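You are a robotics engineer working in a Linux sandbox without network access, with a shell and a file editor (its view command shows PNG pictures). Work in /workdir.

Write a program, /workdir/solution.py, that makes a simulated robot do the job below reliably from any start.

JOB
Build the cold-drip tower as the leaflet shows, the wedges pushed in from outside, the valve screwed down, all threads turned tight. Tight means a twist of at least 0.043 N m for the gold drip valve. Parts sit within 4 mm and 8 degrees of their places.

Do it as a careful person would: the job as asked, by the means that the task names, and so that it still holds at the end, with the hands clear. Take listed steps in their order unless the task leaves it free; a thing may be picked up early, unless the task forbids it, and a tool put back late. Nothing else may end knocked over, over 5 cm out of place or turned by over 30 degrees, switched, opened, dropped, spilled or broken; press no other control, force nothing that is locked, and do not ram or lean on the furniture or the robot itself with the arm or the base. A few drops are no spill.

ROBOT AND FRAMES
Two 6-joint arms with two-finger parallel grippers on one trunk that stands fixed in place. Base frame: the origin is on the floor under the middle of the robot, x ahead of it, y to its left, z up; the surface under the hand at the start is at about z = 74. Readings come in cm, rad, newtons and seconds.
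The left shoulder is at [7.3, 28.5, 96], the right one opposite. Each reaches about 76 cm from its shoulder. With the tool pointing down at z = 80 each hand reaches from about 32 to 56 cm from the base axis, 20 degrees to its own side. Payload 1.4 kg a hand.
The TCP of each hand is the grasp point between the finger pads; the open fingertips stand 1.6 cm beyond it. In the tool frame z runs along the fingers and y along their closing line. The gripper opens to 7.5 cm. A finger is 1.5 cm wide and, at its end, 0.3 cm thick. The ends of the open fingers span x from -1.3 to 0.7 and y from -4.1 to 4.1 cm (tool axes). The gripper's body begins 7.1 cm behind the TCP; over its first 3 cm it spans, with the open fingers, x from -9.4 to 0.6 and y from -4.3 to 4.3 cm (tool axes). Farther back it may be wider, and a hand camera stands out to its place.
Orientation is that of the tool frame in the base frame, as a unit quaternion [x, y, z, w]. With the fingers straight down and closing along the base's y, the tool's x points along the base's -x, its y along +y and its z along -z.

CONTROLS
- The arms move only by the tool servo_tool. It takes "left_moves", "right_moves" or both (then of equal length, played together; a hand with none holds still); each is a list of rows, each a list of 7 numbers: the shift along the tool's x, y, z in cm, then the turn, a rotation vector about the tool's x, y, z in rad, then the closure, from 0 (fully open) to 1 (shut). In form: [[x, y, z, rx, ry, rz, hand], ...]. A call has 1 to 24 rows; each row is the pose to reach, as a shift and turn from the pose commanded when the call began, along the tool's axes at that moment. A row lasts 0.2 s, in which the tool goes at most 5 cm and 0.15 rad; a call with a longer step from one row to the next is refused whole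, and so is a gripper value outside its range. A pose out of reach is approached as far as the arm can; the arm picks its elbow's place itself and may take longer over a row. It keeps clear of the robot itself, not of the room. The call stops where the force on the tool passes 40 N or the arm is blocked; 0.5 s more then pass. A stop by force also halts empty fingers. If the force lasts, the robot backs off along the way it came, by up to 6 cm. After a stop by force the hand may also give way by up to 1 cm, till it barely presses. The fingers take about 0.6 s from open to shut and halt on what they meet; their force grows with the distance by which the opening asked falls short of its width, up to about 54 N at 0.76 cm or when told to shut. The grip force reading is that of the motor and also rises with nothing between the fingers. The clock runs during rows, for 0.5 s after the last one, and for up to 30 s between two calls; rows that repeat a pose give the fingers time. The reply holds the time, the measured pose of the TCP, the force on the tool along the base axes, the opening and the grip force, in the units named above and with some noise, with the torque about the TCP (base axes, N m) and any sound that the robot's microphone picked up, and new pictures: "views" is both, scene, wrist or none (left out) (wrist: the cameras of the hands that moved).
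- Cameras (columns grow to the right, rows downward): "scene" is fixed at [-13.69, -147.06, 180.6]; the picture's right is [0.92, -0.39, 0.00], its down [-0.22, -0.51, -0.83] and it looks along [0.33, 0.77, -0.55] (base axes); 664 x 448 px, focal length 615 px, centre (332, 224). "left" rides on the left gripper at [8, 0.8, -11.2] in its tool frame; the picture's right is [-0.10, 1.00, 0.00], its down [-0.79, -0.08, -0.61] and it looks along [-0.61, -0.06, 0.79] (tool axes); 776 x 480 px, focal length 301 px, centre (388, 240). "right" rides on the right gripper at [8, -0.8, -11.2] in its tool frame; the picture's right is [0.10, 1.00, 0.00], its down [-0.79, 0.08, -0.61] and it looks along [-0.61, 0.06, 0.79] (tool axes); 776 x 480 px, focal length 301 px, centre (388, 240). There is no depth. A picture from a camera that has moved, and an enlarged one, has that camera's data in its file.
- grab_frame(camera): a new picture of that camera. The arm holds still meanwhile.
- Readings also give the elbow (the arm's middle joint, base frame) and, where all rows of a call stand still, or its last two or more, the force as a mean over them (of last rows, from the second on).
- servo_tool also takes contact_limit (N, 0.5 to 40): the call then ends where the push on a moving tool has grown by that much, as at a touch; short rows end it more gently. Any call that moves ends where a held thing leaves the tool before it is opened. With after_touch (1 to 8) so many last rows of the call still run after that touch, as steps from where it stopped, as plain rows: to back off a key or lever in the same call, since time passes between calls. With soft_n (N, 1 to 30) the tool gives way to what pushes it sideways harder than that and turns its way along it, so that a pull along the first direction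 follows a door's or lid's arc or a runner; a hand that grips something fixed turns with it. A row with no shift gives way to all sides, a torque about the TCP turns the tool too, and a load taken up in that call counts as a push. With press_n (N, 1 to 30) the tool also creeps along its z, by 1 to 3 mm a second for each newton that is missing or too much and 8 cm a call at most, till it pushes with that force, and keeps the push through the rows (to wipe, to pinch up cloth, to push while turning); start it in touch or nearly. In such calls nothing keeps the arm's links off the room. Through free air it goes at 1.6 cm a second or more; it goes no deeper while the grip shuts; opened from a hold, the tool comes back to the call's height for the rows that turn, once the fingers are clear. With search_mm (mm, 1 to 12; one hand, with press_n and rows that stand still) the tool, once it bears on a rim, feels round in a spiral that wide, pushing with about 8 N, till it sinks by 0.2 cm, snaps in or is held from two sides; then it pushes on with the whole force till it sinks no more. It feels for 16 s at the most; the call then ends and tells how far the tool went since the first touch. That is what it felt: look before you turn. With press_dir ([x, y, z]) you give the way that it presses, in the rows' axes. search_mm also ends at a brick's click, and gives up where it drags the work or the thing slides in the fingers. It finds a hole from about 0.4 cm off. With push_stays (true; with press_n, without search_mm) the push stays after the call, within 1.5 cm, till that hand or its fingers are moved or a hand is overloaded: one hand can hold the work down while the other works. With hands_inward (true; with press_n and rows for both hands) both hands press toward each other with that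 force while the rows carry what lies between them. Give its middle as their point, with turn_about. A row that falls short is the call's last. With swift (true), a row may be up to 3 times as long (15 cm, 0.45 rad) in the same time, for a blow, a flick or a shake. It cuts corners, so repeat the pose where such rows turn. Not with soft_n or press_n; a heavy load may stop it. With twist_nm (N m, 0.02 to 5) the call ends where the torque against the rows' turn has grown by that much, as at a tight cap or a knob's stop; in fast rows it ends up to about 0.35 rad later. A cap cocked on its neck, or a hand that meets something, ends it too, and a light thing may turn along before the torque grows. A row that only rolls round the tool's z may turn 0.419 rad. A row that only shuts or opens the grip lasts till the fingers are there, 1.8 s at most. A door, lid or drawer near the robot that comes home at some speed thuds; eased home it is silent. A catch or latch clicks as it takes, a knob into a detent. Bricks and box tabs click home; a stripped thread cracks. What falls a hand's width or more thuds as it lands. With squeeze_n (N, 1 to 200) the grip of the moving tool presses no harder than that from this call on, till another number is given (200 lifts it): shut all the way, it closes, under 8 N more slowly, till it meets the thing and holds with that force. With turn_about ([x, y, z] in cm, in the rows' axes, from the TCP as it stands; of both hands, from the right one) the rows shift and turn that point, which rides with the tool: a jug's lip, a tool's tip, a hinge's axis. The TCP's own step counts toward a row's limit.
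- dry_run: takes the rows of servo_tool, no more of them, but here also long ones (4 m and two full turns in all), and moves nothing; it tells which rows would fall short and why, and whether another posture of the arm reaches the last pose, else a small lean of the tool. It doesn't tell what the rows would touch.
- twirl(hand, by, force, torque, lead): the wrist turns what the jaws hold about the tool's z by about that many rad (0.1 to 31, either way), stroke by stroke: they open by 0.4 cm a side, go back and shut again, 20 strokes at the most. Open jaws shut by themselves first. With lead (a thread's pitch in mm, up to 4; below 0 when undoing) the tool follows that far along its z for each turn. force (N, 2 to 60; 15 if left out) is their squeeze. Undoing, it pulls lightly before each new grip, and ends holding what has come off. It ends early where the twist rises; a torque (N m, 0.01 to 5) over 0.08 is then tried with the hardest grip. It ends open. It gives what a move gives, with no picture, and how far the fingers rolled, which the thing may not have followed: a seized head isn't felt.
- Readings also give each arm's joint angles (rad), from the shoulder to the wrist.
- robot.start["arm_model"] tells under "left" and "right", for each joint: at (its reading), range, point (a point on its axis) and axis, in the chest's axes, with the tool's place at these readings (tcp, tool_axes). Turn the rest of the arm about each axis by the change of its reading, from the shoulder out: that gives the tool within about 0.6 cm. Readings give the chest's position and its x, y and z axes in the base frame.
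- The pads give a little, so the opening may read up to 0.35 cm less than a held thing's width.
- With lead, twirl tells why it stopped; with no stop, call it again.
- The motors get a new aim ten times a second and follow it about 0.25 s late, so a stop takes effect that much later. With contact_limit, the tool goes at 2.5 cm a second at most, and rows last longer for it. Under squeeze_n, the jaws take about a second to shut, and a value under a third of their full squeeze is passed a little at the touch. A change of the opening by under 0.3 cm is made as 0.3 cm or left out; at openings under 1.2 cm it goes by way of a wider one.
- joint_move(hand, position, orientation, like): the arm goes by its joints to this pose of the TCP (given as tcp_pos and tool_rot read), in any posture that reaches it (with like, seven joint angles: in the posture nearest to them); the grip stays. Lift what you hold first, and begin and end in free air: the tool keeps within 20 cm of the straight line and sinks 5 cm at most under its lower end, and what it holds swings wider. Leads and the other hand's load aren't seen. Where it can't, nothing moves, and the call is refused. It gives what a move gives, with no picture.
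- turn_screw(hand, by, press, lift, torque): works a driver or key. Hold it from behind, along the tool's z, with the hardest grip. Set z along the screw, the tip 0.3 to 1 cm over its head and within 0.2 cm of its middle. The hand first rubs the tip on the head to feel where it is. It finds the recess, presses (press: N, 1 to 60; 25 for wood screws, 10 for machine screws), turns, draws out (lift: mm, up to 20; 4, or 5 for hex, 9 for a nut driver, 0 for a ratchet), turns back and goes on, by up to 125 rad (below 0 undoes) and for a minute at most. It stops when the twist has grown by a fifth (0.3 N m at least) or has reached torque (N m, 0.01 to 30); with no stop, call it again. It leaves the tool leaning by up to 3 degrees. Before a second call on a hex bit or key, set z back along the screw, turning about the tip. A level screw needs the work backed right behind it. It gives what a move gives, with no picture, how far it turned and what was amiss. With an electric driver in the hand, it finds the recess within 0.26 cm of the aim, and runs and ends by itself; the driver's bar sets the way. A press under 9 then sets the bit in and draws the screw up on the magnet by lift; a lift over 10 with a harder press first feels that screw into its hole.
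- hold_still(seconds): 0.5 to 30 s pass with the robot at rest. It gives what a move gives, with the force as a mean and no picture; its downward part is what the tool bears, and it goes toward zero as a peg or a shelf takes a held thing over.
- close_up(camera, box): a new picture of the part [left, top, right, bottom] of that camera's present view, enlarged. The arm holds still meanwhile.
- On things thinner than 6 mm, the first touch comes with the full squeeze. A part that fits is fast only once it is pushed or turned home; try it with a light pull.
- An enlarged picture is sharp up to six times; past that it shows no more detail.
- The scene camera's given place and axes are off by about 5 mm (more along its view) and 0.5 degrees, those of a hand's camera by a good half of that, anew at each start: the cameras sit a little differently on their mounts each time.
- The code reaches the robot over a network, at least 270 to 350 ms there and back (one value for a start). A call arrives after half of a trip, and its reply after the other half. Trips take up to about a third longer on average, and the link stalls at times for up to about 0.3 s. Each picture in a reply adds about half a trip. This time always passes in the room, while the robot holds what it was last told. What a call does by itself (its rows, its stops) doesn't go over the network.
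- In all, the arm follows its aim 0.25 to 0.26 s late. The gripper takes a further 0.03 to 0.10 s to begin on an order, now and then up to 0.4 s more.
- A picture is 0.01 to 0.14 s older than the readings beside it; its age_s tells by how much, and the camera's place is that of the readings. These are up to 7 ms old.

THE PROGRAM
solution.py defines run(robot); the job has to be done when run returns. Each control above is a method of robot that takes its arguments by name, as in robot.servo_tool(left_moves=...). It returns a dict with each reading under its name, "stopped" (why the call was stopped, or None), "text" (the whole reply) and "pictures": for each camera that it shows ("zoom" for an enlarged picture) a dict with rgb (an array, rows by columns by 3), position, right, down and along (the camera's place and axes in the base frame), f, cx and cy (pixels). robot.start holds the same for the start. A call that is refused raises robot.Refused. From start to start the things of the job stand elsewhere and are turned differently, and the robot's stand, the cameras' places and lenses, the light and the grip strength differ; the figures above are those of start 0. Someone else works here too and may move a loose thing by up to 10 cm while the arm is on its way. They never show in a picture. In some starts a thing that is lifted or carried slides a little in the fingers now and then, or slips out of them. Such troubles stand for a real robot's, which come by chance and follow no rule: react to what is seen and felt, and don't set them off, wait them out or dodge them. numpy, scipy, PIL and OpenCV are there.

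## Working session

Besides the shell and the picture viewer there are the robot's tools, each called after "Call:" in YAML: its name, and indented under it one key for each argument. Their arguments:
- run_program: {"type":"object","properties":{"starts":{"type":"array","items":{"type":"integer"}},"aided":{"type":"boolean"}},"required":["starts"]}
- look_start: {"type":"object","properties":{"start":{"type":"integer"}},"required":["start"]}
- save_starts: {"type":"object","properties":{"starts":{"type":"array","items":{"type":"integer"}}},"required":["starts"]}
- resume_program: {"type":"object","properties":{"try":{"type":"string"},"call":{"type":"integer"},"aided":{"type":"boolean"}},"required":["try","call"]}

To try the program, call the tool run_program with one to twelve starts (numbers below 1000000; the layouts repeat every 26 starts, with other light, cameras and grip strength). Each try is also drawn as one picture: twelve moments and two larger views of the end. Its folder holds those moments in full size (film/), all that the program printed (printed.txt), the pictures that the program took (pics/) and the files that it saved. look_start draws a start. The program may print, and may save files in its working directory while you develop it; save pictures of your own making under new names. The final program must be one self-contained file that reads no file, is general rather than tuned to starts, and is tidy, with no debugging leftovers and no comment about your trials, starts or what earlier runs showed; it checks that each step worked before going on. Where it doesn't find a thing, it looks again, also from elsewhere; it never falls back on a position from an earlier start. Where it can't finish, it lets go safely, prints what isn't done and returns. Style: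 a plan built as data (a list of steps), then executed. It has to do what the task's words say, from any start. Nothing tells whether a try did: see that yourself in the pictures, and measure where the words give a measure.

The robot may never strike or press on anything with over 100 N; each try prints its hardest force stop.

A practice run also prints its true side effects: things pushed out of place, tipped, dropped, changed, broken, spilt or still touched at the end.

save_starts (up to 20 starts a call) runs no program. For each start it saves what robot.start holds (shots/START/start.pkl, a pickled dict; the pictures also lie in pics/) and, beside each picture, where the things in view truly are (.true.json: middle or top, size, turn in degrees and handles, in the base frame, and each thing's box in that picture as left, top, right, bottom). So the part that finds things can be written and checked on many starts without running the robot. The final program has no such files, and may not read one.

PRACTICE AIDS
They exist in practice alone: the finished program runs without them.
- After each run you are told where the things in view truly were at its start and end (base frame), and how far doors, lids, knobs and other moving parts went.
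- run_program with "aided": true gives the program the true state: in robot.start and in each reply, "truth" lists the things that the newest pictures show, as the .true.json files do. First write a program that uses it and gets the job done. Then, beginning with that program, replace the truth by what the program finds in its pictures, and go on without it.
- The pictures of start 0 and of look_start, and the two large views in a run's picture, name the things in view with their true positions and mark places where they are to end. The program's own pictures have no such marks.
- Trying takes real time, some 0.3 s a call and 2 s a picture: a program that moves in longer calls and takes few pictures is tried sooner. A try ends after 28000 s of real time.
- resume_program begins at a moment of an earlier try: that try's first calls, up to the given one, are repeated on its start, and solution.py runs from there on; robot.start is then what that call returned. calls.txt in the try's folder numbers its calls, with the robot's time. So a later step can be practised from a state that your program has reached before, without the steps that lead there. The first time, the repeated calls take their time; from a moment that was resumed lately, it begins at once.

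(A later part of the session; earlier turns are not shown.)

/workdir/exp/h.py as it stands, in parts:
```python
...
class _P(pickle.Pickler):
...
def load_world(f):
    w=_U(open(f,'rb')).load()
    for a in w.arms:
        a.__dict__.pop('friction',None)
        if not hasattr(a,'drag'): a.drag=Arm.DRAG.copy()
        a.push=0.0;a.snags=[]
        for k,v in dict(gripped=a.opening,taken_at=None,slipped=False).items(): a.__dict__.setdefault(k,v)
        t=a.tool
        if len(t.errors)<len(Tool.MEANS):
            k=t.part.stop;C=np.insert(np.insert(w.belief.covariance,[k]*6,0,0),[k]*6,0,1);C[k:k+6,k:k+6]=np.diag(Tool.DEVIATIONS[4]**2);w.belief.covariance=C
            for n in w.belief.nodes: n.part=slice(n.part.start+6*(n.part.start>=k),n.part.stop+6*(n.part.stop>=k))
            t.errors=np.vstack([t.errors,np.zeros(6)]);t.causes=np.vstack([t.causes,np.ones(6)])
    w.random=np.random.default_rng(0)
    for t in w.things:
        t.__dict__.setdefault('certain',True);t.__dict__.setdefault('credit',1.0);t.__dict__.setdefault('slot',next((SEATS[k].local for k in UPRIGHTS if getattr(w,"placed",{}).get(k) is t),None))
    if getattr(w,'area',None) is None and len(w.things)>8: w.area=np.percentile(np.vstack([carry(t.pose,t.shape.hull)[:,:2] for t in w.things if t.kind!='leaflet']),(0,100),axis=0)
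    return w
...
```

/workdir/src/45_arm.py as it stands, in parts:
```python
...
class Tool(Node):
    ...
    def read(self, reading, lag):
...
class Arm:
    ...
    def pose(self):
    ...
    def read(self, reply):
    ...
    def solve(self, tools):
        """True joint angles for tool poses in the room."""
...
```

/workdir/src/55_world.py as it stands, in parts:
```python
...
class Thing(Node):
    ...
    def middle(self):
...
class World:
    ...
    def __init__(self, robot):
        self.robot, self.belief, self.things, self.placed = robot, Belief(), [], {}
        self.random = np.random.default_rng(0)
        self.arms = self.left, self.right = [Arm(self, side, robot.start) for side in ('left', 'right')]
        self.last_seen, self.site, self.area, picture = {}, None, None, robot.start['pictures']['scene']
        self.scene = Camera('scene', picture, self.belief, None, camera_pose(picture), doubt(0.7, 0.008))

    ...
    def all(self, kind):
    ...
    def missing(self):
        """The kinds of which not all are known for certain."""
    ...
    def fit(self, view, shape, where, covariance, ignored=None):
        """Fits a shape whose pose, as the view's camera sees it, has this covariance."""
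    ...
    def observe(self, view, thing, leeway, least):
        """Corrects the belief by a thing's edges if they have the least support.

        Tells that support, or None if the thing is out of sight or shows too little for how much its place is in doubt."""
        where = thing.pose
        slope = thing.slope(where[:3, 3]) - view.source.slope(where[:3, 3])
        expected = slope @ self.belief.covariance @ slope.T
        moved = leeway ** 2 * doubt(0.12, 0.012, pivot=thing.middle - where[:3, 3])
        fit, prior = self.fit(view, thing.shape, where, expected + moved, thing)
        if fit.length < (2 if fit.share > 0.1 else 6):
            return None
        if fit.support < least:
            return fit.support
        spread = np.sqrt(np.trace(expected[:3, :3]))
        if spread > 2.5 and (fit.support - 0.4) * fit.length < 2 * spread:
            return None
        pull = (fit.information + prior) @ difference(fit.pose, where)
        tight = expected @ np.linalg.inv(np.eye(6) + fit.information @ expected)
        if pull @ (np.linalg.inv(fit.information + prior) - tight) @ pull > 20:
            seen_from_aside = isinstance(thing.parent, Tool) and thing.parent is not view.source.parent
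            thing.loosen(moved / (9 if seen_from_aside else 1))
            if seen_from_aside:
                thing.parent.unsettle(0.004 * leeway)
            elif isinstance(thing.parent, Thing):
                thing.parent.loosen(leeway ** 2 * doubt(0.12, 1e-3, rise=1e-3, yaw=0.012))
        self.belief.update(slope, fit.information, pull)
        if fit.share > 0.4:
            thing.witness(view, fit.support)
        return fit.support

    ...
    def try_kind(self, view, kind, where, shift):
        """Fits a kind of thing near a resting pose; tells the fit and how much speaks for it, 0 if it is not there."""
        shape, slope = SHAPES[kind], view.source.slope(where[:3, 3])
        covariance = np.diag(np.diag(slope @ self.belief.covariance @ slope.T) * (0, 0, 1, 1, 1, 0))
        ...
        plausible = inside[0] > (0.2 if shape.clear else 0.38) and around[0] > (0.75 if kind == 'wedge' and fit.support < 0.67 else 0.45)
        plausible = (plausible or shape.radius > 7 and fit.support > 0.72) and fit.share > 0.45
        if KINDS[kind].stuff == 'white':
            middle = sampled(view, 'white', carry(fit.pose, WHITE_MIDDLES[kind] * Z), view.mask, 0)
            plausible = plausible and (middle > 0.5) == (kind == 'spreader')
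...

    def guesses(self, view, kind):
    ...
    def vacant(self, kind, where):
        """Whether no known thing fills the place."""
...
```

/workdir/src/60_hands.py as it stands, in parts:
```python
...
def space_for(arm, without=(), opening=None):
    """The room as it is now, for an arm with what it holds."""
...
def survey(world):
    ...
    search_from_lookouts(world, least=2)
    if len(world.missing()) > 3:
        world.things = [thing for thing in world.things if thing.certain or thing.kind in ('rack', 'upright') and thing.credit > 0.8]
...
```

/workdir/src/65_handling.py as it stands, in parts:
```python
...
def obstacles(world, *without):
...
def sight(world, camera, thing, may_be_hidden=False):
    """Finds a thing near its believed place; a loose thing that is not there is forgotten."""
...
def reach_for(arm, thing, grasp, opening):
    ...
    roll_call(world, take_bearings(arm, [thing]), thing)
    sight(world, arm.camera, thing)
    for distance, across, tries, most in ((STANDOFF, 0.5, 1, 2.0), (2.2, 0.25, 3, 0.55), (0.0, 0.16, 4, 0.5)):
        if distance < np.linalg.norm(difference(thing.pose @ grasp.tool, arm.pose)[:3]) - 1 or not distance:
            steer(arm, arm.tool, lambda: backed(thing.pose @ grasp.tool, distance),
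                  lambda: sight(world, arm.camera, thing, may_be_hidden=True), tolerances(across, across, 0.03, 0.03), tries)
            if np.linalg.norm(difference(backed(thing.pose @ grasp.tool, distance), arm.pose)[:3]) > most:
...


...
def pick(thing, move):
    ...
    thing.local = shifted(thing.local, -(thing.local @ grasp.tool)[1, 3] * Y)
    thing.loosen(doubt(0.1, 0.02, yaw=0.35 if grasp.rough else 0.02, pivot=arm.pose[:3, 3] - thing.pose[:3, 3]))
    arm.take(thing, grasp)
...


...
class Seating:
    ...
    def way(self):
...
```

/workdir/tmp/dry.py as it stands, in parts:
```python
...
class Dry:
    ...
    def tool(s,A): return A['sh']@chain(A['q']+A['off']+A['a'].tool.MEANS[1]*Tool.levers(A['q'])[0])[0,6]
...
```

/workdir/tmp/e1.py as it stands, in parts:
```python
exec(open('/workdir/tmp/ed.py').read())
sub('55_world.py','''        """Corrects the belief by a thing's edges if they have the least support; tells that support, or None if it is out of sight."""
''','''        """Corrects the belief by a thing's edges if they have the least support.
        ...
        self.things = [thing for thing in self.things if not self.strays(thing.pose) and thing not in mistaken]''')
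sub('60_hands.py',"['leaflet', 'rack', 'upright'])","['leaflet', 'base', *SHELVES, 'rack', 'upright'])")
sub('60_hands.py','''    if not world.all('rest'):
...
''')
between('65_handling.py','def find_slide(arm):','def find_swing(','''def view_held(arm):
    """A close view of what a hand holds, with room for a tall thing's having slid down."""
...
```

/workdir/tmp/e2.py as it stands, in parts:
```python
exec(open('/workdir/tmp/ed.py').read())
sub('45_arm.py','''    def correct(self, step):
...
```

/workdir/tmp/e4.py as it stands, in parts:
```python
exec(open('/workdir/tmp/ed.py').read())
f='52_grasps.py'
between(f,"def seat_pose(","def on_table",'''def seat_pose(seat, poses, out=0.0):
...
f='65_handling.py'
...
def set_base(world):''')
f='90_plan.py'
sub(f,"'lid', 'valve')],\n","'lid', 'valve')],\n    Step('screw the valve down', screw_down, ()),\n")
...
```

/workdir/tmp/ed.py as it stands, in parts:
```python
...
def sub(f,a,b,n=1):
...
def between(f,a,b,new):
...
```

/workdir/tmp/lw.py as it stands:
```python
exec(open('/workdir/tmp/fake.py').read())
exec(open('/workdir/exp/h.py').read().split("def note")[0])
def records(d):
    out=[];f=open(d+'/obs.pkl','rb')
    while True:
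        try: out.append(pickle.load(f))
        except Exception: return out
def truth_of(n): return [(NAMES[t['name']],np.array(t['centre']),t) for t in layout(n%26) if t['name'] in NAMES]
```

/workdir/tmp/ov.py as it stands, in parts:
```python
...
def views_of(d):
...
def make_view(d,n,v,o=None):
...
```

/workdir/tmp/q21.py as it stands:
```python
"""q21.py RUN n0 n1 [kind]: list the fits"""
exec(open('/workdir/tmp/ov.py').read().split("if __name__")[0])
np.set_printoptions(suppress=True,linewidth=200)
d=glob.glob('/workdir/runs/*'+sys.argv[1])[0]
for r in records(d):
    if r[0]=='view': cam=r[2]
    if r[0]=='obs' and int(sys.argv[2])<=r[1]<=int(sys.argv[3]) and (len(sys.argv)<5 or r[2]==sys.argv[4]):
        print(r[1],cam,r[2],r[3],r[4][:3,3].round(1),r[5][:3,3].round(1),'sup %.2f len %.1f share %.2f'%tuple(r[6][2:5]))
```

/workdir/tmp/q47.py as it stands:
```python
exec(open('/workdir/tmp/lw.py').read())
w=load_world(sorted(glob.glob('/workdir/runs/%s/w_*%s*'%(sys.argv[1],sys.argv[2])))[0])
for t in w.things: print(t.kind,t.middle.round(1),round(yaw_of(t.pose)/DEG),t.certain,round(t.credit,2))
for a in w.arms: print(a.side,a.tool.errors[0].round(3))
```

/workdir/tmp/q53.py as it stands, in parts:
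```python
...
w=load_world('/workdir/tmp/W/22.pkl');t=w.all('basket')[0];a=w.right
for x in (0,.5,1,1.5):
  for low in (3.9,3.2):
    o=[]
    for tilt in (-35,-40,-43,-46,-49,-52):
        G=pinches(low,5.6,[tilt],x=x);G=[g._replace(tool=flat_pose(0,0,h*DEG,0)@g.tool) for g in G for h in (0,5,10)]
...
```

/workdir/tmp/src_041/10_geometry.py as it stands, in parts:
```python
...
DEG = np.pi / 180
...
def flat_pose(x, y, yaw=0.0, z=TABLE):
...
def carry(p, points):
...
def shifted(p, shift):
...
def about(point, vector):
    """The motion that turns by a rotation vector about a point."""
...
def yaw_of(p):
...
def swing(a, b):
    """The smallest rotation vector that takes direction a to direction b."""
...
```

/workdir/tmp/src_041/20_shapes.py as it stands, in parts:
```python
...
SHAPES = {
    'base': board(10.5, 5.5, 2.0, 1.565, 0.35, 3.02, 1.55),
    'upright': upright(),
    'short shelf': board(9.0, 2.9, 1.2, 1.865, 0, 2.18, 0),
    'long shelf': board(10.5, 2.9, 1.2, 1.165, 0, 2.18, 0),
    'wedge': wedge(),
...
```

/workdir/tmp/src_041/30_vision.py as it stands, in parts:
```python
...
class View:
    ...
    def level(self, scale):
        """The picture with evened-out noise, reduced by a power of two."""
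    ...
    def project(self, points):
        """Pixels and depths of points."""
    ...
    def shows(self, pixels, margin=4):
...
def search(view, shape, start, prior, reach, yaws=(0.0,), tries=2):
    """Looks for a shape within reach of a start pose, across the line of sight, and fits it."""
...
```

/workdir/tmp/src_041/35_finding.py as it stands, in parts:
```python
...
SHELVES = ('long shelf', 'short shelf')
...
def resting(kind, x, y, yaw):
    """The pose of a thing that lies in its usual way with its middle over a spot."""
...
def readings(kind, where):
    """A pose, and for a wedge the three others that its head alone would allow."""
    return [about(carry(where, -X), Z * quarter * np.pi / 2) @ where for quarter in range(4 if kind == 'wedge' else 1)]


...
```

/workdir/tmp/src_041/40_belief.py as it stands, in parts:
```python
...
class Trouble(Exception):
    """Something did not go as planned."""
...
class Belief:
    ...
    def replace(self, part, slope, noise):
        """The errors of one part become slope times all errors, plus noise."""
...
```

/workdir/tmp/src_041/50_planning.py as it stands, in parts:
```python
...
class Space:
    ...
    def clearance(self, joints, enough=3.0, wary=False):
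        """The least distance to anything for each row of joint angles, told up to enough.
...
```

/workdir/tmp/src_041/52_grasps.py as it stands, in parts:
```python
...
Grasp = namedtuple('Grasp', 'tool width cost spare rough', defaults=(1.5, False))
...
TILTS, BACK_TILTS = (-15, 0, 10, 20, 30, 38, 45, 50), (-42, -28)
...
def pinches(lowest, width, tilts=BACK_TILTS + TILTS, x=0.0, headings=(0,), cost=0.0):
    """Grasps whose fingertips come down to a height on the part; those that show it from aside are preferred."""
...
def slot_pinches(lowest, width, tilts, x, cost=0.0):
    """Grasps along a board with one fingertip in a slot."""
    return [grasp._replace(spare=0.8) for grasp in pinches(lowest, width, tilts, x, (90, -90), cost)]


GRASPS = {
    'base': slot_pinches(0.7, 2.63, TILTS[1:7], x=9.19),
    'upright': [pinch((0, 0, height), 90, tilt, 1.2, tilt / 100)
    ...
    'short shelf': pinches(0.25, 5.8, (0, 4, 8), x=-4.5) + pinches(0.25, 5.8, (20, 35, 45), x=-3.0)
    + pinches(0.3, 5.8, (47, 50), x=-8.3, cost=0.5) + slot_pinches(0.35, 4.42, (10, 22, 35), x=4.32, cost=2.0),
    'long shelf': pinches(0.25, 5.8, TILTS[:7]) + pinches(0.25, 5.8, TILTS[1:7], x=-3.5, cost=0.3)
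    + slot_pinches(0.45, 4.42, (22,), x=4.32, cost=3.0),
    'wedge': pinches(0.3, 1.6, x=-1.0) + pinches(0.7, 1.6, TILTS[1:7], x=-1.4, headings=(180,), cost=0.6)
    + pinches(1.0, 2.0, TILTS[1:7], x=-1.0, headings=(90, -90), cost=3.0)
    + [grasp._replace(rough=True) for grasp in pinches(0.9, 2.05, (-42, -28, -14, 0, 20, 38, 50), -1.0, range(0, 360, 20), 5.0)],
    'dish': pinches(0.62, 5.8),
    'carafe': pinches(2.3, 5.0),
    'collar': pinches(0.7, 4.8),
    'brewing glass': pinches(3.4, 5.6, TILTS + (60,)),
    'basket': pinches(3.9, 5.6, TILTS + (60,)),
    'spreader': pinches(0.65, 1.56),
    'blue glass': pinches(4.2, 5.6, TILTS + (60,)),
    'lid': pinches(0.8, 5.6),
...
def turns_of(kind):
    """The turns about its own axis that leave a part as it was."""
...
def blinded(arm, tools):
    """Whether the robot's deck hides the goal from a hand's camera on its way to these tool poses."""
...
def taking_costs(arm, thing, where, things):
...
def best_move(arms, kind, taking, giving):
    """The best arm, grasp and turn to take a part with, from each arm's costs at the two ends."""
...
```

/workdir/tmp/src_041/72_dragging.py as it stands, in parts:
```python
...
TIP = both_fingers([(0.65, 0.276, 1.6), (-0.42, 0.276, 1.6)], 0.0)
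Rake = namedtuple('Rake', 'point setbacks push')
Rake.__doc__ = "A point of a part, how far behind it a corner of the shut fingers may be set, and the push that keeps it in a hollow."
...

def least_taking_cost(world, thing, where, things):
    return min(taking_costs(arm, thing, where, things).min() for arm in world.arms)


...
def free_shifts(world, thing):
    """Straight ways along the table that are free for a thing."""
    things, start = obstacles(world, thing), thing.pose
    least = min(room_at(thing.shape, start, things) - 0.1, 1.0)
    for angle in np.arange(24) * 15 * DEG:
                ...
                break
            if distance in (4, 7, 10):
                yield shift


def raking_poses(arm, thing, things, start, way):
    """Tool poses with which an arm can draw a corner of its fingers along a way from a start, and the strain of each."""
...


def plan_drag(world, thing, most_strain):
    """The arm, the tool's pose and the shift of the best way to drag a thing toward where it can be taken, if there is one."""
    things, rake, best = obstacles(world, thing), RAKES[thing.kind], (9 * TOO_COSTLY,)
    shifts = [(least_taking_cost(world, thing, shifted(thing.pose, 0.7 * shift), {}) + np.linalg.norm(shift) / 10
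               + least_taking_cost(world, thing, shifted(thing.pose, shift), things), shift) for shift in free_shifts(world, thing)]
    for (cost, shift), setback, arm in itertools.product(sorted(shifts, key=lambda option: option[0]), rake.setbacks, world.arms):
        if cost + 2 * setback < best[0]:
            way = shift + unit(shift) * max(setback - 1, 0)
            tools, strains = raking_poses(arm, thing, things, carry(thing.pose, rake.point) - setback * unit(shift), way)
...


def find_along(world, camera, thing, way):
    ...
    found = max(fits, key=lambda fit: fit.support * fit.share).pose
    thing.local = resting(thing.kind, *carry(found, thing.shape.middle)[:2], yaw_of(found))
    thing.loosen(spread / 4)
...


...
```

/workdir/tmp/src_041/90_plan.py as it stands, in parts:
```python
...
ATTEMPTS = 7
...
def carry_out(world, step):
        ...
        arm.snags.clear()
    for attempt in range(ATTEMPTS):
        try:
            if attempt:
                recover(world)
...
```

```bash
cd /workdir && sed -i 's/for x in (0,.5,1,1.5)/for x in (-.6,-.9,-1.2,-1.5,-1.8)/; s/for tilt in (-35,-40,-43,-46,-49,-52)/for tilt in (58,60,62,64,66,68)/; s/for low in (3.9,3.2)/for low in (3.5,)/' tmp/q53.py && python3 tmp/q53.py; python3 tmp/q21.py 041_start22 0 400 basket | cut -c1-100 | head; python3 tmp/q47.py 041_start22 look-over | head -20; python3 -c "
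exec(open('/workdir/tmp/lw.py').read())
print([(k,m.tolist()) for k,m,t in truth_of(22)])"
```

```text
-0.6 3.5 58: 216.8 m-1.00 r3.0 | 60: 216.8 m-1.00 r3.0 | 62: 216.8 m-1.00 r3.0 | 64: 8.4 m-0.02 r0.5 | 66: 8.4 m0.05 r-0.0 | 68: 17.5 m0.09 r-0.6
-0.9 3.5 58: 216.8 m-1.00 r3.0 | 60: 216.8 m-1.00 r3.0 | 62: 120.4 m-0.08 r1.0 | 64: 5.2 m0.03 r0.5 | 66: 7.7 m0.08 r-0.0 | 68: 17.2 m0.12 r-0.6
-1.2 3.5 58: 216.8 m-1.00 r3.0 | 60: 216.8 m-1.00 r3.0 | 62: 5.3 m-0.00 r1.0 | 64: 4.1 m0.06 r0.5 | 66: 7.3 m0.11 r-0.0 | 68: 17.0 m0.14 r-0.6
-1.5 3.5 58: 216.8 m-1.00 r3.0 | 60: 115.6 m-0.06 r1.6 | 62: 3.2 m0.04 r1.0 | 64: 3.6 m0.09 r0.5 | 66: 7.1 m0.13 r-0.0 | 68: 16.9 m0.17 r-0.6
-1.8 3.5 58: 216.8 m-1.00 r3.0 | 60: 4.2 m0.01 r1.6 | 62: 2.3 m0.07 r1.0 | 64: 3.3 m0.12 r0.5 | 66: 7.0 m0.16 r-0.0 | 68: 16.8 m0.19 r-0.6
[ 0.003 -0.007  0.013  0.032  0.004  0.002] [70.936 12.641 75.23 ]
55 left basket True [ 21.1  46.7 106.1] [ 79.4 -17.1  74. ] sup 0.80 len 42.4 share 0.89
79 right basket True [ 23.8 -30.4  99.9] [ 79.5 -17.1  74. ] sup 0.80 len 43.8 share 0.99
102 right basket True [ 45.2 -42.8  84.5] [ 79.4 -17.1  74. ] sup 0.90 len 11.2 share 0.28
106 right basket True [ 45.2 -42.8  84.5] [ 79.5 -17.   74. ] sup 0.90 len 11.2 share 0.28
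138 left basket True [ 22.3  46.  106.1] [ 79.5 -17.   74. ] sup 0.75 len 43.2 share 0.89
146 right basket None [ 23.  -46.1 105.8] [ 79.5 -17.   74. ] sup 0.00 len 0.0 share 0.00
149 right basket True [ 28.7 -12.5  85. ] [ 79.5 -17.   74. ] sup 0.76 len 20.3 share 0.50
251 left basket True [33.3 14.9 88.6] [ 79.6 -17.1  74. ] sup 0.76 len 37.4 share 0.91
257 left basket True [29.3 15.1 95.4] [ 79.6 -17.1  74. ] sup 0.82 len 40.7 share 1.00
258 scene basket True [  2.8  -5.  216.8] [ 79.6 -17.1  74. ] sup 0.68 len 38.3 share 1.04
leaflet [78.7 12.7 87.9] 1 True 0.96
rack [62.7 33.1 75. ] 66 True 1.0
upright [60.9 29.  86.3] 66 True 0.98
upright [64.5 37.2 86.3] 66 True 0.86
base [50.1  4.6 75. ] 89 True 0.98
long shelf [47.6 33.8 75.8] 100 True 0.97
short shelf [35.3 34.2 75.8] 94 True 0.94
stand [ 57.8 -33.9  78.1] 0 True 0.99
blue glass [63.7 16.2 77.7] 0 True 0.74
dish [ 40.1 -45.1  74.7] 0 True 0.88
collar [ 40.3 -31.1  75. ] 0 True 0.91
lid [ 65.9 -44.3  74.9] 0 True 0.94
rest [43.1 33.  74.6] 10 True 0.96
valve [ 49.5 -33.8  74.9] -90 True 0.84
wedge [36.  21.1 74.9] 145 True 0.96
spreader [38.9 -5.2 75. ] 0 True 0.95
basket [ 79.5 -17.   76.3] 0 True 0.8
carafe [ 47.2 -14.3  77.1] 0 True 0.79
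brewing glass [62.  -0.2 76.7] 0 True 0.67
wedge [37.8  6.5 74.9] -35 True 0.94
[('base', [51.2, 4.3, 75.0]), ('upright', [65.7, 36.8, 86.3]), ('wedge', [37.1, 20.9, 74.9]), ('upright', [62.0, 28.6, 86.3]), ('wedge', [38.8, 6.3, 74.9]), ('short shelf', [36.5, 33.9, 75.8]), ('long shelf', [48.8, 33.5, 75.8]), ('dish', [40.9, -45.1, 74.7]), ('carafe', [48.2, -14.4, 77.1]), ('collar', [41.1, -31.2, 74.9]), ('brewing glass', [63.0, -0.5, 76.6]), ('basket', [80.3, -17.4, 76.3]), ('spreader', [39.9, -5.4, 75.0]), ('blue glass', [64.8, 15.9, 77.7]), ('lid', [66.6, -44.5, 74.8]), ('valve', [50.3, -33.8, 74.8])]
```

```bash
cd /workdir && cat > tmp/q54.py <<'EOF'
__name__='x';exec(open('/workdir/tmp/ov.py').read())
for run in ('041_start24','041_start25'):
    d='/workdir/runs/'+run;V=views_of(d);f=glob.glob(d+'/w_*look-over*')[0];w=load_world(f);end=int(os.path.basename(f)[2:6])
    r=w.all('rest')[0];w.things.remove(r);print(run,r.middle.round(1),round(yaw_of(r.pose)/DEG),r.credit,[(t.middle.round(1),round(yaw_of(t.pose)/DEG)) for t in w.things if t.kind in SHELVES])
    for n in V:
        if n<end and len(V[n]['obs'])>3:
            view=make_view(d,n,V[n],V[n]['obs'][-1]);view.source=type('S',(),{'pose':view.camera,'slope':staticmethod(lambda p:np.zeros((6,len(w.belief.covariance))))})
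            if not view.shows(view.project(r.corners)[0]).any(): continue
            view.solids=[];G=w.guesses(view,'rest');g=[(x[:2,3].round(),round(yaw_of(x)/DEG),w.vacant('rest',x)) for x in G if np.linalg.norm((x-r.pose)[:2,3])<8]
            F=[w.try_kind(view,'rest',r.pose@pose((x,y,0)),0.7) for x in (-4,0,4) for y in (-2,2)];fit,m=max(F,key=lambda f:f[0].support)
            print(n,V[n]['cam'],g,'best',fit.pose[:2,3].round(1),round(yaw_of(fit.pose)/DEG),'%.2f share %.2f merit %.0f'%(fit.support,fit.share,m),w.vacant('rest',fit.pose))
EOF
python3 tmp/q54.py; grep -l "missing \[.*'rest'" runs/04*/log.txt | wc -l; for d in runs/039* runs/04*; do grep -B1 -m1 "SNAP look" $d/log.txt | head -1 | grep -v "missing \[\]" | sed "s/.*missing/${d#runs/} /" | cut -c1-150; done
```

```text
041_start24 [24.4 31.3 74.6] -177 0.0 [(array([29.5, 29.6, 75.8]), 93), (array([19.4, 33. , 75.5]), 93)]
49 left [(array([32., 30.]), 11, True)] best [20.5 29.4] -176 1.00 share 0.00 merit 0 True
121 right [(array([31., 31.]), 0, True)] best [28.3 30.2] -176 0.84 share 0.33 merit 0 True
131 left [(array([28., 30.]), 0, True)] best [28.3 30.2] -176 0.98 share 0.42 merit 0 True
160 left [(array([29., 30.]), 0, True), (array([20., 32.]), 85, True)] best [28.3 30.2] -176 0.94 share 0.42 merit 0 True
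041_start25 [38.3  6.4 74.6] 166 0.8502994011976048 [(array([32.4, 10.5, 75.8]), 85), (array([39.5,  2.2, 75.8]), 77)]
71 left [(array([38.,  6.]), 169, True)] best [38.   6.4] 166 0.96 share 0.28 merit 0 True
88 right [] best [42.7  4.9] 172 0.33 share 0.17 merit -0 True
123 left [(array([39.,  6.]), 169, True)] best [38.2  6.4] 166 0.98 share 0.40 merit 0 True
129 right [(array([34., 12.]), 85, True)] best [38.3  6.4] 166 0.98 share 0.48 merit 32 True
131 left [] best [38.1  6.5] 166 0.92 share 0.35 merit 0 True
133 right [] best [38.2  6.4] 166 0.94 share 0.32 merit 0 True
141 left [] best [38.2  6.4] 166 0.90 share 0.20 merit 0 True
144 right [] best [42.4  5.8] 169 1.00 share 0.14 merit 0 True
146 left [(array([44.,  5.]), 169, True)] best [34.6  9.1] 166 1.00 share 0.00 merit 0 True
151 right [(array([39.,  6.]), 169, True), (array([34., 13.]), 53, True)] best [38.3  6.4] 166 0.94 share 0.45 merit 0 True
22
039_start29  ['long shelf', 'carafe'] unsure [('carafe', [23.0, -59.0])]
039_start35  ['rest'] unsure []
039_start36  ['carafe'] unsure [('carafe', [20.0, -46.0])]
039_start42  ['dish', 'brewing glass'] unsure [('dish', [29.0, -51.0]), ('dish', [30.0, -54.0]), ('brewing glass', [40.0, -27.0])]
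039_start44  ['basket'] unsure [('basket', [25.0, -49.0])]
040_start29  ['carafe'] unsure [('carafe', [23.0, -59.0])]
040_start35  ['rest'] unsure []
040_start52  ['lid', 'rest'] unsure [('lid', [26.0, -46.0])]
040_start53  ['collar', 'carafe'] unsure [('collar', [28.0, -59.0]), ('carafe', [24.0, -47.0])]
040_start55  ['carafe'] unsure [('carafe', [24.0, -59.0])]
040_start61  ['rest', 'valve'] unsure [('valve', [22.0, -43.0])]
040_start63  ['valve'] unsure [('valve', [29.0, -41.0]), ('valve', [27.0, 45.0]), ('valve', [41.0, 53.0]), ('valve', [27.0, 32.0])]
041_start23  ['long shelf', 'short shelf', 'rack', 'upright', 'rest', 'wedge'] unsure [('rack', [38.0, 4.0]), ('wedge', [46.0, 4.0]), ('wedge', [28.0,
041_start24  ['rest', 'carafe'] unsure [('carafe', [21.0, -42.0])]
041_start25  ['rest'] unsure [('rest', [38.0, 6.0])]
041_start35  ['rest'] unsure []
041_start54  ['valve'] unsure [('valve', [63.0, -43.0])]
041_start61  ['rest', 'valve'] unsure [('valve', [22.0, -43.0])]
```

```bash
cd /workdir && cat > tmp/e3.py <<'EOF'
exec(open('/workdir/tmp/ed.py').read())
sub('55_world.py','''        plausible = (plausible or shape.radius > 7 and fit.support > 0.72) and fit.share > 0.45
''','''        enough = 0.27 if kind == 'rest' and fit.support > 0.85 else 0.45
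        plausible = (plausible or shape.radius > 7 and fit.support > 0.72) and fit.share > enough
''')
sub('55_world.py','''        if fit.share > 0.4:
''','''        if fit.share > (0.27 if thing.kind == 'rest' else 0.4):
''')
sub('55_world.py','''        self.random = np.random.default_rng(0)
''','''        self.random, self.attempt = np.random.default_rng(0), 0
''')
sub('90_plan.py','''    for attempt in range(ATTEMPTS):
        try:
            if attempt:''','''    for world.attempt in range(ATTEMPTS):
        try:
            if world.attempt:''')
sub('60_hands.py',"if len(world.missing()) > 3:","if len(world.missing()) > 3 + 2 * world.attempt:")
sub('35_finding.py','''    """A pose, and for a wedge the three others that its head alone would allow."""
''','''    """A pose and those that look like it: of a shelf that leans on the rest's end, of a wedge that points another way."""
    if kind in SHELVES:
        return [about(carry(where, SHAPES[kind].middle), roll * where[:3, 0]) @ where for roll in (0, -0.27, 0.27)]
''')
sub('52_grasps.py','''GRASPS = {
''','''def roughly(grasps):
    return [grasp._replace(rough=True) for grasp in grasps]


def long_pinches(lowest, width):
    """Grasps of a far vessel with the very tips of the fingers, as flat as the camera under them allows."""
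    return [Grasp(flat_pose(0, 0, heading * DEG, 0) @ grasp.tool, width, 4 + 4 * short, rough=True) for short in (0.9, 1.2, 1.5)
            for grasp in pinches(lowest, width, [51 + 4 * lowest - short], -short) for heading in (0, 5, 10)]


END_PINCHES = roughly(pinches(0.3, 5.8, (-15, 0, 20, 40), x=8.2, cost=4.0) + pinches(0.3, 5.8, (-30, -15, 0, 20), x=4.0, cost=3.0)
                      + pinches(0.3, 5.8, (-42, -28, -14), cost=2.5) + slot_pinches(0.35, 4.42, (-12, 0), x=4.32, cost=4.0))
GRASPS = {
''')
sub('52_grasps.py',"x=4.32, cost=2.0),","x=4.32, cost=2.0) + END_PINCHES,")
sub('52_grasps.py',"x=4.32, cost=3.0),","x=4.32, cost=3.0) + END_PINCHES,")
sub('52_grasps.py',"+ [grasp._replace(rough=True) for grasp in pinches(0.9, 2.05, (-42, -28, -14, 0, 20, 38, 50), -1.0, range(0, 360, 20), 5.0)],","+ roughly(pinches(0.9, 2.05, (-42, -28, -14, 0, 20, 38, 50), -1.0, range(0, 360, 20), 5.0)),")
sub('52_grasps.py',"pinches(2.3, 5.0),","pinches(2.3, 5.0) + long_pinches(2.9, 5.0),")
sub('52_grasps.py',"pinches(3.4, 5.6, TILTS + (60,)),","pinches(3.4, 5.6, TILTS + (60,)) + long_pinches(3.9, 5.6),")
sub('52_grasps.py',"pinches(3.9, 5.6, TILTS + (60,)),","pinches(3.9, 5.6, TILTS + (60,)) + long_pinches(3.55, 5.6),")
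sub('52_grasps.py',"pinches(4.2, 5.6, TILTS + (60,)),","pinches(4.2, 5.6, TILTS + (60,)) + long_pinches(5.0, 5.6),")
between('72_dragging.py',"Rake = namedtuple","def least_taking_cost",'''Rake = namedtuple('Rake', 'point setbacks touch push')
Rake.__doc__ = """A point of a part, how far behind it a corner of the shut fingers may be set, how far behind it that touches,
and the push that keeps it in a hollow."""
RAKES = {'lid': Rake((0, 0, 1.9), (0.1,), 0.1, 5.0), 'collar': Rake((0, 0, 2.05), (0.0,), 0.0, 3.0),
         'dish': Rake((0, 0, 1.65), (0.0,), 0.0, 4.0), 'wedge': Rake((-0.8, 0, 0.45), (1.6, 2.0, 2.5, 3.0), 1.0, 0.0),
         'spreader': Rake((0, 0, 0.75), (1.3, 1.8, 2.3), 1.0, 0.0), **dict.fromkeys(SHELVES, Rake((0, 0, 0.6), (-0.9,), -1.6, 0.0))}


''')
sub('72_dragging.py',"max(setback - 1, 0)","(setback - rake.touch)")
sub('72_dragging.py','''    things, start = obstacles(world, thing), thing.pose
''','''    things, start = obstacles(world, thing, *world.all('rest') * (thing.kind in SHELVES)), thing.pose
''')
sub('72_dragging.py',"if distance in (4, 7, 10):","if distance in (3, 5, 7, 10):")
sub('72_dragging.py','''    thing.local = resting(thing.kind, *carry''','''    thing.local = found if thing.kind in SHELVES else resting(thing.kind, *carry''')
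sub('72_dragging.py','''def raking_poses(''','''def drawn(thing, shift):
    """Where a thing comes to lie after a shift; a shelf that leans on the rest's end tips level."""
    where = shifted(thing.pose, shift)
    return about(thing.middle + shift, swing(where[:3, 2], Z)) @ where


def raking_poses(''')
sub('72_dragging.py','''    shifts = [(least_taking_cost(world, thing, shifted(thing.pose, 0.7 * shift), {}) + np.linalg.norm(shift) / 10
               + least_taking_cost(world, thing, shifted(thing.pose, shift), things), shift)''','''    shifts = [(least_taking_cost(world, thing, drawn(thing, 0.7 * shift), {}) + np.linalg.norm(shift) / 10
               + least_taking_cost(world, thing, drawn(thing, shift), things), shift)''')
sub('65_handling.py',"yaw=0.35 if grasp.rough else 0.02,","yaw=0.35 if grasp.rough and thing.kind == 'wedge' else 0.02,\n                      ")
sub('exp/h.py',"    w.random=np.random.default_rng(0)\n","    w.random=np.random.default_rng(0);w.attempt=0\n")
EOF
python3 tmp/e3.py; ./build.sh exp/h.py; cat > tmp/q55.py <<'EOF'
exec(open('/workdir/tmp/lw.py').read())
import time
for n in (24,21):
    w=load_world('/workdir/tmp/W/%s.pkl'%n);t=w.all('short shelf')[0]
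    if n==24: r=w.all('rest')[0];r.local=resting('rest',28.3,30.2,-176*DEG)
    else:
        p=resting('short shelf',22.2,30.9,55*DEG);p[2,3]=74.8;t.local=about(carry(p,t.shape.middle),-17*DEG*p[:3,0])@p;print(t.pose[:3,2])
    print(n,least_taking_cost(w,t,t.pose,obstacles(w,t)),[round(least_taking_cost(w,t,drawn(t,s*X),obstacles(w,t)),1) for s in (0,1,2,3,4)])
    m=best_move(w.arms,t.kind,*[[taking_costs(a,t,t.pose,obstacles(w,t)) for a in w.arms]]*2);print(m.grasp.tool[:3,2:].T.round(1),m.grasp.width)
    t0=time.time();P=plan_drag(w,t,3.5)
    print(time.time()-t0,P and (P[0].side,P[1][:3].T.round(2),P[2].round(1)))
    _P(open('/workdir/tmp/W/%s.pkl'%n,'wb')).dump(w)
EOF
python3 tmp/q55.py; python3 tmp/q51.py 22
```

```text
24 104.57469083023129 [np.float64(8.7), np.float64(8.0), np.float64(8.1), np.float64(8.1), np.float64(5.4)]
[[ 0.7  0.  -0.7]
 [-3.6  0.   1.8]] 5.8
1.149045705795288 ('left', array([[-0.2 , -0.97, -0.11],
       [-0.91,  0.14,  0.39],
       [-0.37,  0.18, -0.91],
       [20.75, 33.57, 77.15]]), array([3.6, 1. , 0. ]))
[-0.239  0.168  0.956]
21 4.246455529285269 [np.float64(1.9), np.float64(1.8), np.float64(1.7), np.float64(1.9), np.float64(2.5)]
[[-0.5  0.  -0.9]
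 [ 4.6  0.   1.9]] 5.8
0.8365573883056641 ('left', array([[-0.01, -0.99, -0.14],
       [-0.97, -0.02,  0.23],
       [-0.23,  0.13, -0.96],
       [23.17, 31.56, 77.09]]), array([3.6, 1. , 0. ]))
22 missing [] shoulders [[5.2, 30.5, 96.0], [6.2, -30.3, 96.0]] area [[32.0, -48.0], [82.0, 45.0]]
    basket [ 79.5 -17.   76.3] 0 lean 0 True alone 8.0 among 8.0
```

```bash
cd /workdir && cat > tmp/q56.py <<'EOF'
exec(open('/workdir/tmp/lw.py').read())
w=load_world('/workdir/tmp/W/24.pkl');t=w.all('short shelf')[0];a=w.left
for s in ((2.9,.8,0),(2.4,.8,0),(3.4,.8,0)):
    where=drawn(t,np.array(s));print(where[:3,3].round(1))
    for things in (obstacles(w,t),obstacles(w,t,*w.all('rest')),{}):
        c=taking_costs(a,t,where,things);o=[]
        for k in np.argsort(c.ravel())[:3]:
            i,j=np.unravel_index(k,c.shape);g=GRASPS[t.kind][i];tool=where@turns_of(t.kind)[j]@g.tool
            o.append('%.1f w%.1f x%.1f z%s b%d'%(c[i,j],g.width,g.tool[0,3],tool[:3,2].round(1),blinded(a,tool)))
        print('  ',*o,sep=' | ')
EOF
python3 tmp/q56.py
```

```text
[22.3 33.8 74.9]
   | 8.0 w4.4 x4.3 z[-0.2 -0.  -1. ] b0 | 8.3 w4.4 x4.3 z[-0.2 -0.  -1. ] b0 | 33.4 w5.8 x8.6 z[ 0.  -0.3 -1. ] b0
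   | 8.0 w4.4 x4.3 z[-0.2 -0.  -1. ] b0 | 8.3 w4.4 x4.3 z[-0.2 -0.  -1. ] b0 | 33.4 w5.8 x8.6 z[ 0.  -0.3 -1. ] b0
   | 8.0 w4.4 x4.3 z[-0.2 -0.  -1. ] b0 | 8.3 w4.4 x4.3 z[-0.2 -0.  -1. ] b0 | 33.4 w5.8 x8.6 z[ 0.  -0.3 -1. ] b0
[21.8 33.8 74.9]
   | 8.0 w4.4 x4.3 z[-0.2 -0.  -1. ] b0 | 8.7 w4.4 x4.3 z[-0.2 -0.  -1. ] b0 | 75.0 w5.8 x8.6 z[ 0.  -0.3 -1. ] b0
   | 8.0 w4.4 x4.3 z[-0.2 -0.  -1. ] b0 | 8.7 w4.4 x4.3 z[-0.2 -0.  -1. ] b0 | 75.0 w5.8 x8.6 z[ 0.  -0.3 -1. ] b0
   | 8.0 w4.4 x4.3 z[-0.2 -0.  -1. ] b0 | 8.7 w4.4 x4.3 z[-0.2 -0.  -1. ] b0 | 75.0 w5.8 x8.6 z[ 0.  -0.3 -1. ] b0
[22.8 33.8 74.9]
   | 7.1 w4.4 x4.3 z[-0.2 -0.  -1. ] b0 | 7.7 w4.4 x4.3 z[-0.2 -0.  -1. ] b0 | 18.3 w5.8 x8.6 z[-0.   0.3 -1. ] b0
   | 7.1 w4.4 x4.3 z[-0.2 -0.  -1. ] b0 | 7.7 w4.4 x4.3 z[-0.2 -0.  -1. ] b0 | 18.3 w5.8 x8.6 z[-0.   0.3 -1. ] b0
   | 7.1 w4.4 x4.3 z[-0.2 -0.  -1. ] b0 | 7.7 w4.4 x4.3 z[-0.2 -0.  -1. ] b0 | 18.3 w5.8 x8.6 z[-0.   0.3 -1. ] b0
```

```bash
cd /workdir && cat > tmp/e4.py <<'EOF'
exec(open('/workdir/tmp/ed.py').read())
sub('52_grasps.py','''    """Grasps along a board with one fingertip in a slot."""
    return [grasp._replace(spare=0.8) for grasp in pinches(lowest, width, tilts, x, (90, -90), cost)]''','''    """Grasps along a board with one fingertip in a slot; a finger that leans on its slanted side is set off the middle."""
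    return [grasp._replace(tool=grasp.tool @ pose(0.5 * (tilt <= 0) * X), spare=0.8)
            for tilt in tilts for grasp in pinches(lowest, width, [tilt], x, (90, -90), cost)]''')
sub('52_grasps.py',"x=4.32, cost=2.0) + END_PINCHES,","x=4.32, cost=2.0) + END_PINCHES\n    + roughly(slot_pinches(0.25, 1.15, (-24, -12, 0, 15), x=8.43, cost=5.0)),")
sub('52_grasps.py',"slot_pinches(0.7, 2.63, TILTS[1:7], x=9.19)","slot_pinches(0.7, 2.63, (1, 10, 20, 30, 38, 45), x=9.19)")
sub('65_handling.py','''    sight(world, arm.camera, thing)
    for distance,''','''    sight(world, arm.camera, thing)
    planned, needed = space_for(arm, [thing]).clearance(np.nan_to_num(arm.solve(np.array([tool, thing.pose @ grasp.tool]))))
    if needed < min(planned, 0.3) - 0.7:
        raise Trouble(f'there is no room to take the {thing.kind} that way')
    for distance,''')
EOF
python3 tmp/e4.py; ./build.sh exp/h.py; python3 tmp/q56.py | sed -n '1,2p;5,6p'; python3 tmp/dry.py 24 22 21 20; for n in 24 22 21 20; do grep -E "PICK|TROUBLE|ERROR|DRAG|dragged" tmp/dry$n.txt | awk '!/PICK/ || $(NF>0?0:0) ~ /cost ([4-9]|[1-9][0-9])/' | cut -c1-120; echo; done
```

```text
[22.3 33.8 74.9]
   | 4.0 w1.1 x8.4 z[-0.4 -0.  -0.9] b0 | 7.1 w4.4 x4.3 z[-0.2 -0.  -1. ] b0 | 7.6 w4.4 x4.3 z[-0.2 -0.  -1. ] b0
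[21.8 33.8 74.9]
   | 3.9 w1.1 x8.4 z[-0.4 -0.  -0.9] b0 | 7.0 w4.4 x4.3 z[-0.2 -0.  -1. ] b0 | 8.1 w1.1 x8.4 z[-0.2 -0.  -1. ] b0
24: robot 1708s pics 467 cpu 260s ['short shelf']
22: robot 1820s pics 601 cpu 157s []
21: robot 448s pics 146 cpu 172s ['short shelf']
20: robot 1798s pics 598 cpu 162s []
short shelf: the fingers missed the short shelf
short shelf: no hand can bring the short shelf to its place
short shelf: no hand can bring the short shelf to its place
short shelf: no hand can bring the short shelf to its place
short shelf: no hand can bring the short shelf to its place
short shelf: no hand can bring the short shelf to its place
short shelf: no hand can bring the short shelf to its place
short shelf: no hand can bring the short shelf to its place
short shelf: no hand can bring the short shelf to its place
short shelf: no hand can bring the short shelf to its place
short shelf: no hand can bring the short shelf to its place
short shelf: no hand can bring the short shelf to its place
short shelf: no hand can bring the short shelf to its place
short shelf: no hand can bring the short shelf to its place
   0    0.0 DRAG short shelf left [19.41 32.96 75.51] tool z [-0.49 -0.36 -0.8 ] shift [ 1.85 -3.2   0.  ]
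  21   39.5   dragged to [19.39 32.85 75.47] 93.01
  21   39.5 DRAG short shelf left [19.39 32.85 75.47] tool z [-0.37  0.24 -0.9 ] shift [ 1.85 -3.2   0.  ]
  45   85.0   dragged to [19.41 33.06 75.49] 93.0
  45   85.0 DRAG short shelf left [19.41 33.06 75.49] tool z [-0.31  0.14 -0.94] shift [3.57 0.96 0.  ]
  66  118.2   dragged to [19.38 33.06 75.49] 93.04
  66  118.2 DRAG short shelf left [19.38 33.06 75.49] tool z [-0.31  0.14 -0.94] shift [3.57 0.96 0.  ]
  87  151.5   dragged to [19.39 33.04 75.49] 93.05
 466  754.2 DRAG short shelf left [19.41 32.98 75.5 ] tool z [-0.31  0.14 -0.94] shift [3.57 0.96 0.  ]
 487  792.3   dragged to [19.42 32.99 75.49] 93.08
 487  792.3 DRAG short shelf left [19.42 32.99 75.49] tool z [-0.31  0.14 -0.94] shift [3.57 0.96 0.  ]
 506  823.0   dragged to [19.43 32.98 75.49] 93.08
 506  823.0 DRAG short shelf left [19.43 32.98 75.49] tool z [-0.31  0.14 -0.94] shift [3.57 0.96 0.  ]
 525  853.8   dragged to [19.43 32.98 75.49] 93.08
 525  853.8 DRAG short shelf left [19.43 32.98 75.49] tool z [-0.31  0.14 -0.94] shift [3.57 0.96 0.  ]
 544  884.5   dragged to [19.43 32.98 75.49] 93.09
 544  884.5 TROUBLE no hand can bring the short shelf to its place
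 548  896.0 DRAG short shelf left [19.43 32.98 75.49] tool z [-0.34 -0.3  -0.89] shift [3.57 0.96 0.  ]
 568  933.1   dragged to [19.43 32.97 75.49] 93.11
 568  933.1 DRAG short shelf left [19.43 32.97 75.49] tool z [-0.34 -0.3  -0.89] shift [3.57 0.96 0.  ]
 587  963.9   dragged to [19.43 32.96 75.49] 93.11
 587  963.9 DRAG short shelf left [19.43 32.96 75.49] tool z [-0.34 -0.3  -0.89] shift [3.57 0.96 0.  ]
 606  994.6   dragged to [19.43 32.96 75.49] 93.11
 606  994.6 DRAG short shelf left [19.43 32.96 75.49] tool z [-0.34 -0.3  -0.89] shift [3.57 0.96 0.  ]
 625 1025.4   dragged to [19.43 32.96 75.49] 93.11
 625 1025.4 TROUBLE no hand can bring the short shelf to its place
 628 1035.0 DRAG short shelf left [19.43 32.96 75.49] tool z [-0.42 -0.18 -0.89] shift [3.57 0.96 0.  ]
 647 1065.3   dragged to [19.43 32.96 75.49] 93.1
 647 1065.3 DRAG short shelf left [19.43 32.96 75.49] tool z [-0.42 -0.18 -0.89] shift [3.57 0.96 0.  ]
 666 1096.2   dragged to [19.43 32.96 75.49] 93.11
 666 1096.2 DRAG short shelf left [19.43 32.96 75.49] tool z [-0.42 -0.18 -0.89] shift [3.57 0.96 0.  ]
 686 1129.0   dragged to [19.43 32.96 75.49] 93.11
 686 1129.0 DRAG short shelf left [19.43 32.96 75.49] tool z [-0.42 -0.18 -0.89] shift [3.57 0.96 0.  ]
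 705 1159.8   dragged to [19.43 32.96 75.49] 93.11
 705 1159.8 TROUBLE no hand can bring the short shelf to its place
 707 1165.6 DRAG short shelf left [19.43 32.96 75.49] tool z [-0.31  0.14 -0.94] shift [3.57 0.96 0.  ]
 728 1205.3   dragged to [19.42 32.98 75.5 ] 93.1
 728 1205.3 DRAG short shelf left [19.42 32.98 75.5 ] tool z [-0.31  0.14 -0.94] shift [3.57 0.96 0.  ]
 747 1236.1   dragged to [19.42 32.98 75.5 ] 93.1
 747 1236.1 DRAG short shelf left [19.42 32.98 75.5 ] tool z [-0.31  0.14 -0.94] shift [3.57 0.96 0.  ]
 766 1266.8   dragged to [19.42 32.98 75.5 ] 93.1
 766 1266.8 DRAG short shelf left [19.42 32.98 75.5 ] tool z [-0.35  0.08 -0.93] shift [3.57 0.96 0.  ]
 785 1297.6   dragged to [19.42 32.97 75.5 ] 93.1
 785 1297.6 TROUBLE no hand can bring the short shelf to its place
 787 1303.8 DRAG short shelf left [19.42 32.97 75.5 ] tool z [-0.46 -0.08 -0.89] shift [3.57 0.96 0.  ]
 807 1341.5   dragged to [19.43 32.96 75.49] 93.1
 807 1341.5 DRAG short shelf left [19.43 32.96 75.49] tool z [-0.46 -0.08 -0.89] shift [3.57 0.96 0.  ]
 826 1372.2   dragged to [19.43 32.96 75.49] 93.1
 826 1372.2 DRAG short shelf left [19.43 32.96 75.49] tool z [-0.46 -0.08 -0.89] shift [3.57 0.96 0.  ]
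 845 1403.0   dragged to [19.43 32.96 75.49] 93.1
 845 1403.0 DRAG short shelf left [19.43 32.96 75.49] tool z [-0.46 -0.08 -0.89] shift [3.57 0.96 0.  ]
 864 1433.7   dragged to [19.43 32.96 75.49] 93.1
 864 1433.7 TROUBLE no hand can bring the short shelf to its place
 865 1437.5 DRAG short shelf left [19.43 32.96 75.49] tool z [-0.31  0.38 -0.87] shift [3.57 0.96 0.  ]
 885 1475.2   dragged to [19.43 32.97 75.5 ] 93.1
 885 1475.2 DRAG short shelf left [19.43 32.97 75.5 ] tool z [-0.35  0.36 -0.87] shift [3.57 0.96 0.  ]
 905 1508.0   dragged to [19.42 32.97 75.5 ] 93.1
 905 1508.0 DRAG short shelf left [19.42 32.97 75.5 ] tool z [-0.35  0.36 -0.87] shift [3.57 0.96 0.  ]
 924 1538.7   dragged to [19.42 32.97 75.5 ] 93.1
 924 1538.7 DRAG short shelf left [19.42 32.97 75.5 ] tool z [-0.35  0.36 -0.87] shift [3.57 0.96 0.  ]
 943 1569.5   dragged to [19.42 32.97 75.5 ] 93.1
 943 1569.5 TROUBLE no hand can bring the short shelf to its place
 944 1573.6 DRAG short shelf left [19.42 32.97 75.5 ] tool z [-0.34 -0.3  -0.89] shift [3.57 0.96 0.  ]
 964 1610.5   dragged to [19.43 32.96 75.49] 93.11
 964 1610.5 DRAG short shelf left [19.43 32.96 75.49] tool z [-0.34 -0.3  -0.89] shift [3.57 0.96 0.  ]
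 983 1641.3   dragged to [19.43 32.96 75.49] 93.11
 983 1641.3 DRAG short shelf left [19.43 32.96 75.49] tool z [-0.34 -0.3  -0.89] shift [3.57 0.96 0.  ]
1003 1674.1   dragged to [19.43 32.96 75.49] 93.11
1003 1674.1 DRAG short shelf left [19.43 32.96 75.49] tool z [-0.34 -0.3  -0.89] shift [3.57 0.96 0.  ]
1023 1706.9   dragged to [19.43 32.96 75.49] 93.11
1023 1706.9 TROUBLE no hand can bring the short shelf to its place

  67  107.5 PICK basket right cost 15.0 tilt 64 [ 79.42 -17.03  76.35]
 384  606.7 PICK short shelf right cost 4.67 tilt 50 [35.33 34.16 75.75]

 253  391.1 PICK short shelf left cost 12.17 tilt 15 [22.2  30.87 75.4 ]
 268  422.8 TROUBLE the fingers missed the short shelf
 273  436.6 TROUBLE no hand can bring the short shelf to its place
 277  447.6 TROUBLE no hand can bring the short shelf to its place
 277  447.6 TROUBLE no hand can bring the short shelf to its place
 277  447.6 TROUBLE no hand can bring the short shelf to its place
 277  447.6 TROUBLE no hand can bring the short shelf to its place
 277  447.6 TROUBLE no hand can bring the short shelf to its place

 305  466.1 PICK short shelf left cost 4.31 tilt 4 [30.06 35.45 75.38]
```

```bash
cd /workdir
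python3 - <<'EOF'
import glob,re,collections
for d in sorted(glob.glob('/workdir/runs/03[1-9]_*')+glob.glob('/workdir/runs/04*')):
    o=[];last=''
    for l in open(d+'/log.txt'):
        if 'PICK' in l: last='lift'
        if 'PLACE' in l: last='carry'
        if '  cams' in l: last='seat'
        m=re.search('TROUBLE the (.*) has slipped',l)
        if m: o.append(m[1]+':'+last)
    if o: print(d[-11:].replace('_start','.').strip('/'),*o,sep=', ')
EOF
```

```text
039.29, short shelf:lift, short shelf:carry
039.30, short shelf:carry
039.43, dish:carry
039.45, short shelf:carry
040.54, valve:carry
040.63, long shelf:carry, long shelf:carry, long shelf:carry
041.24, base:carry
041.63, short shelf:carry, brewing glass:lift, brewing glass:lift, blue glass:carry
```

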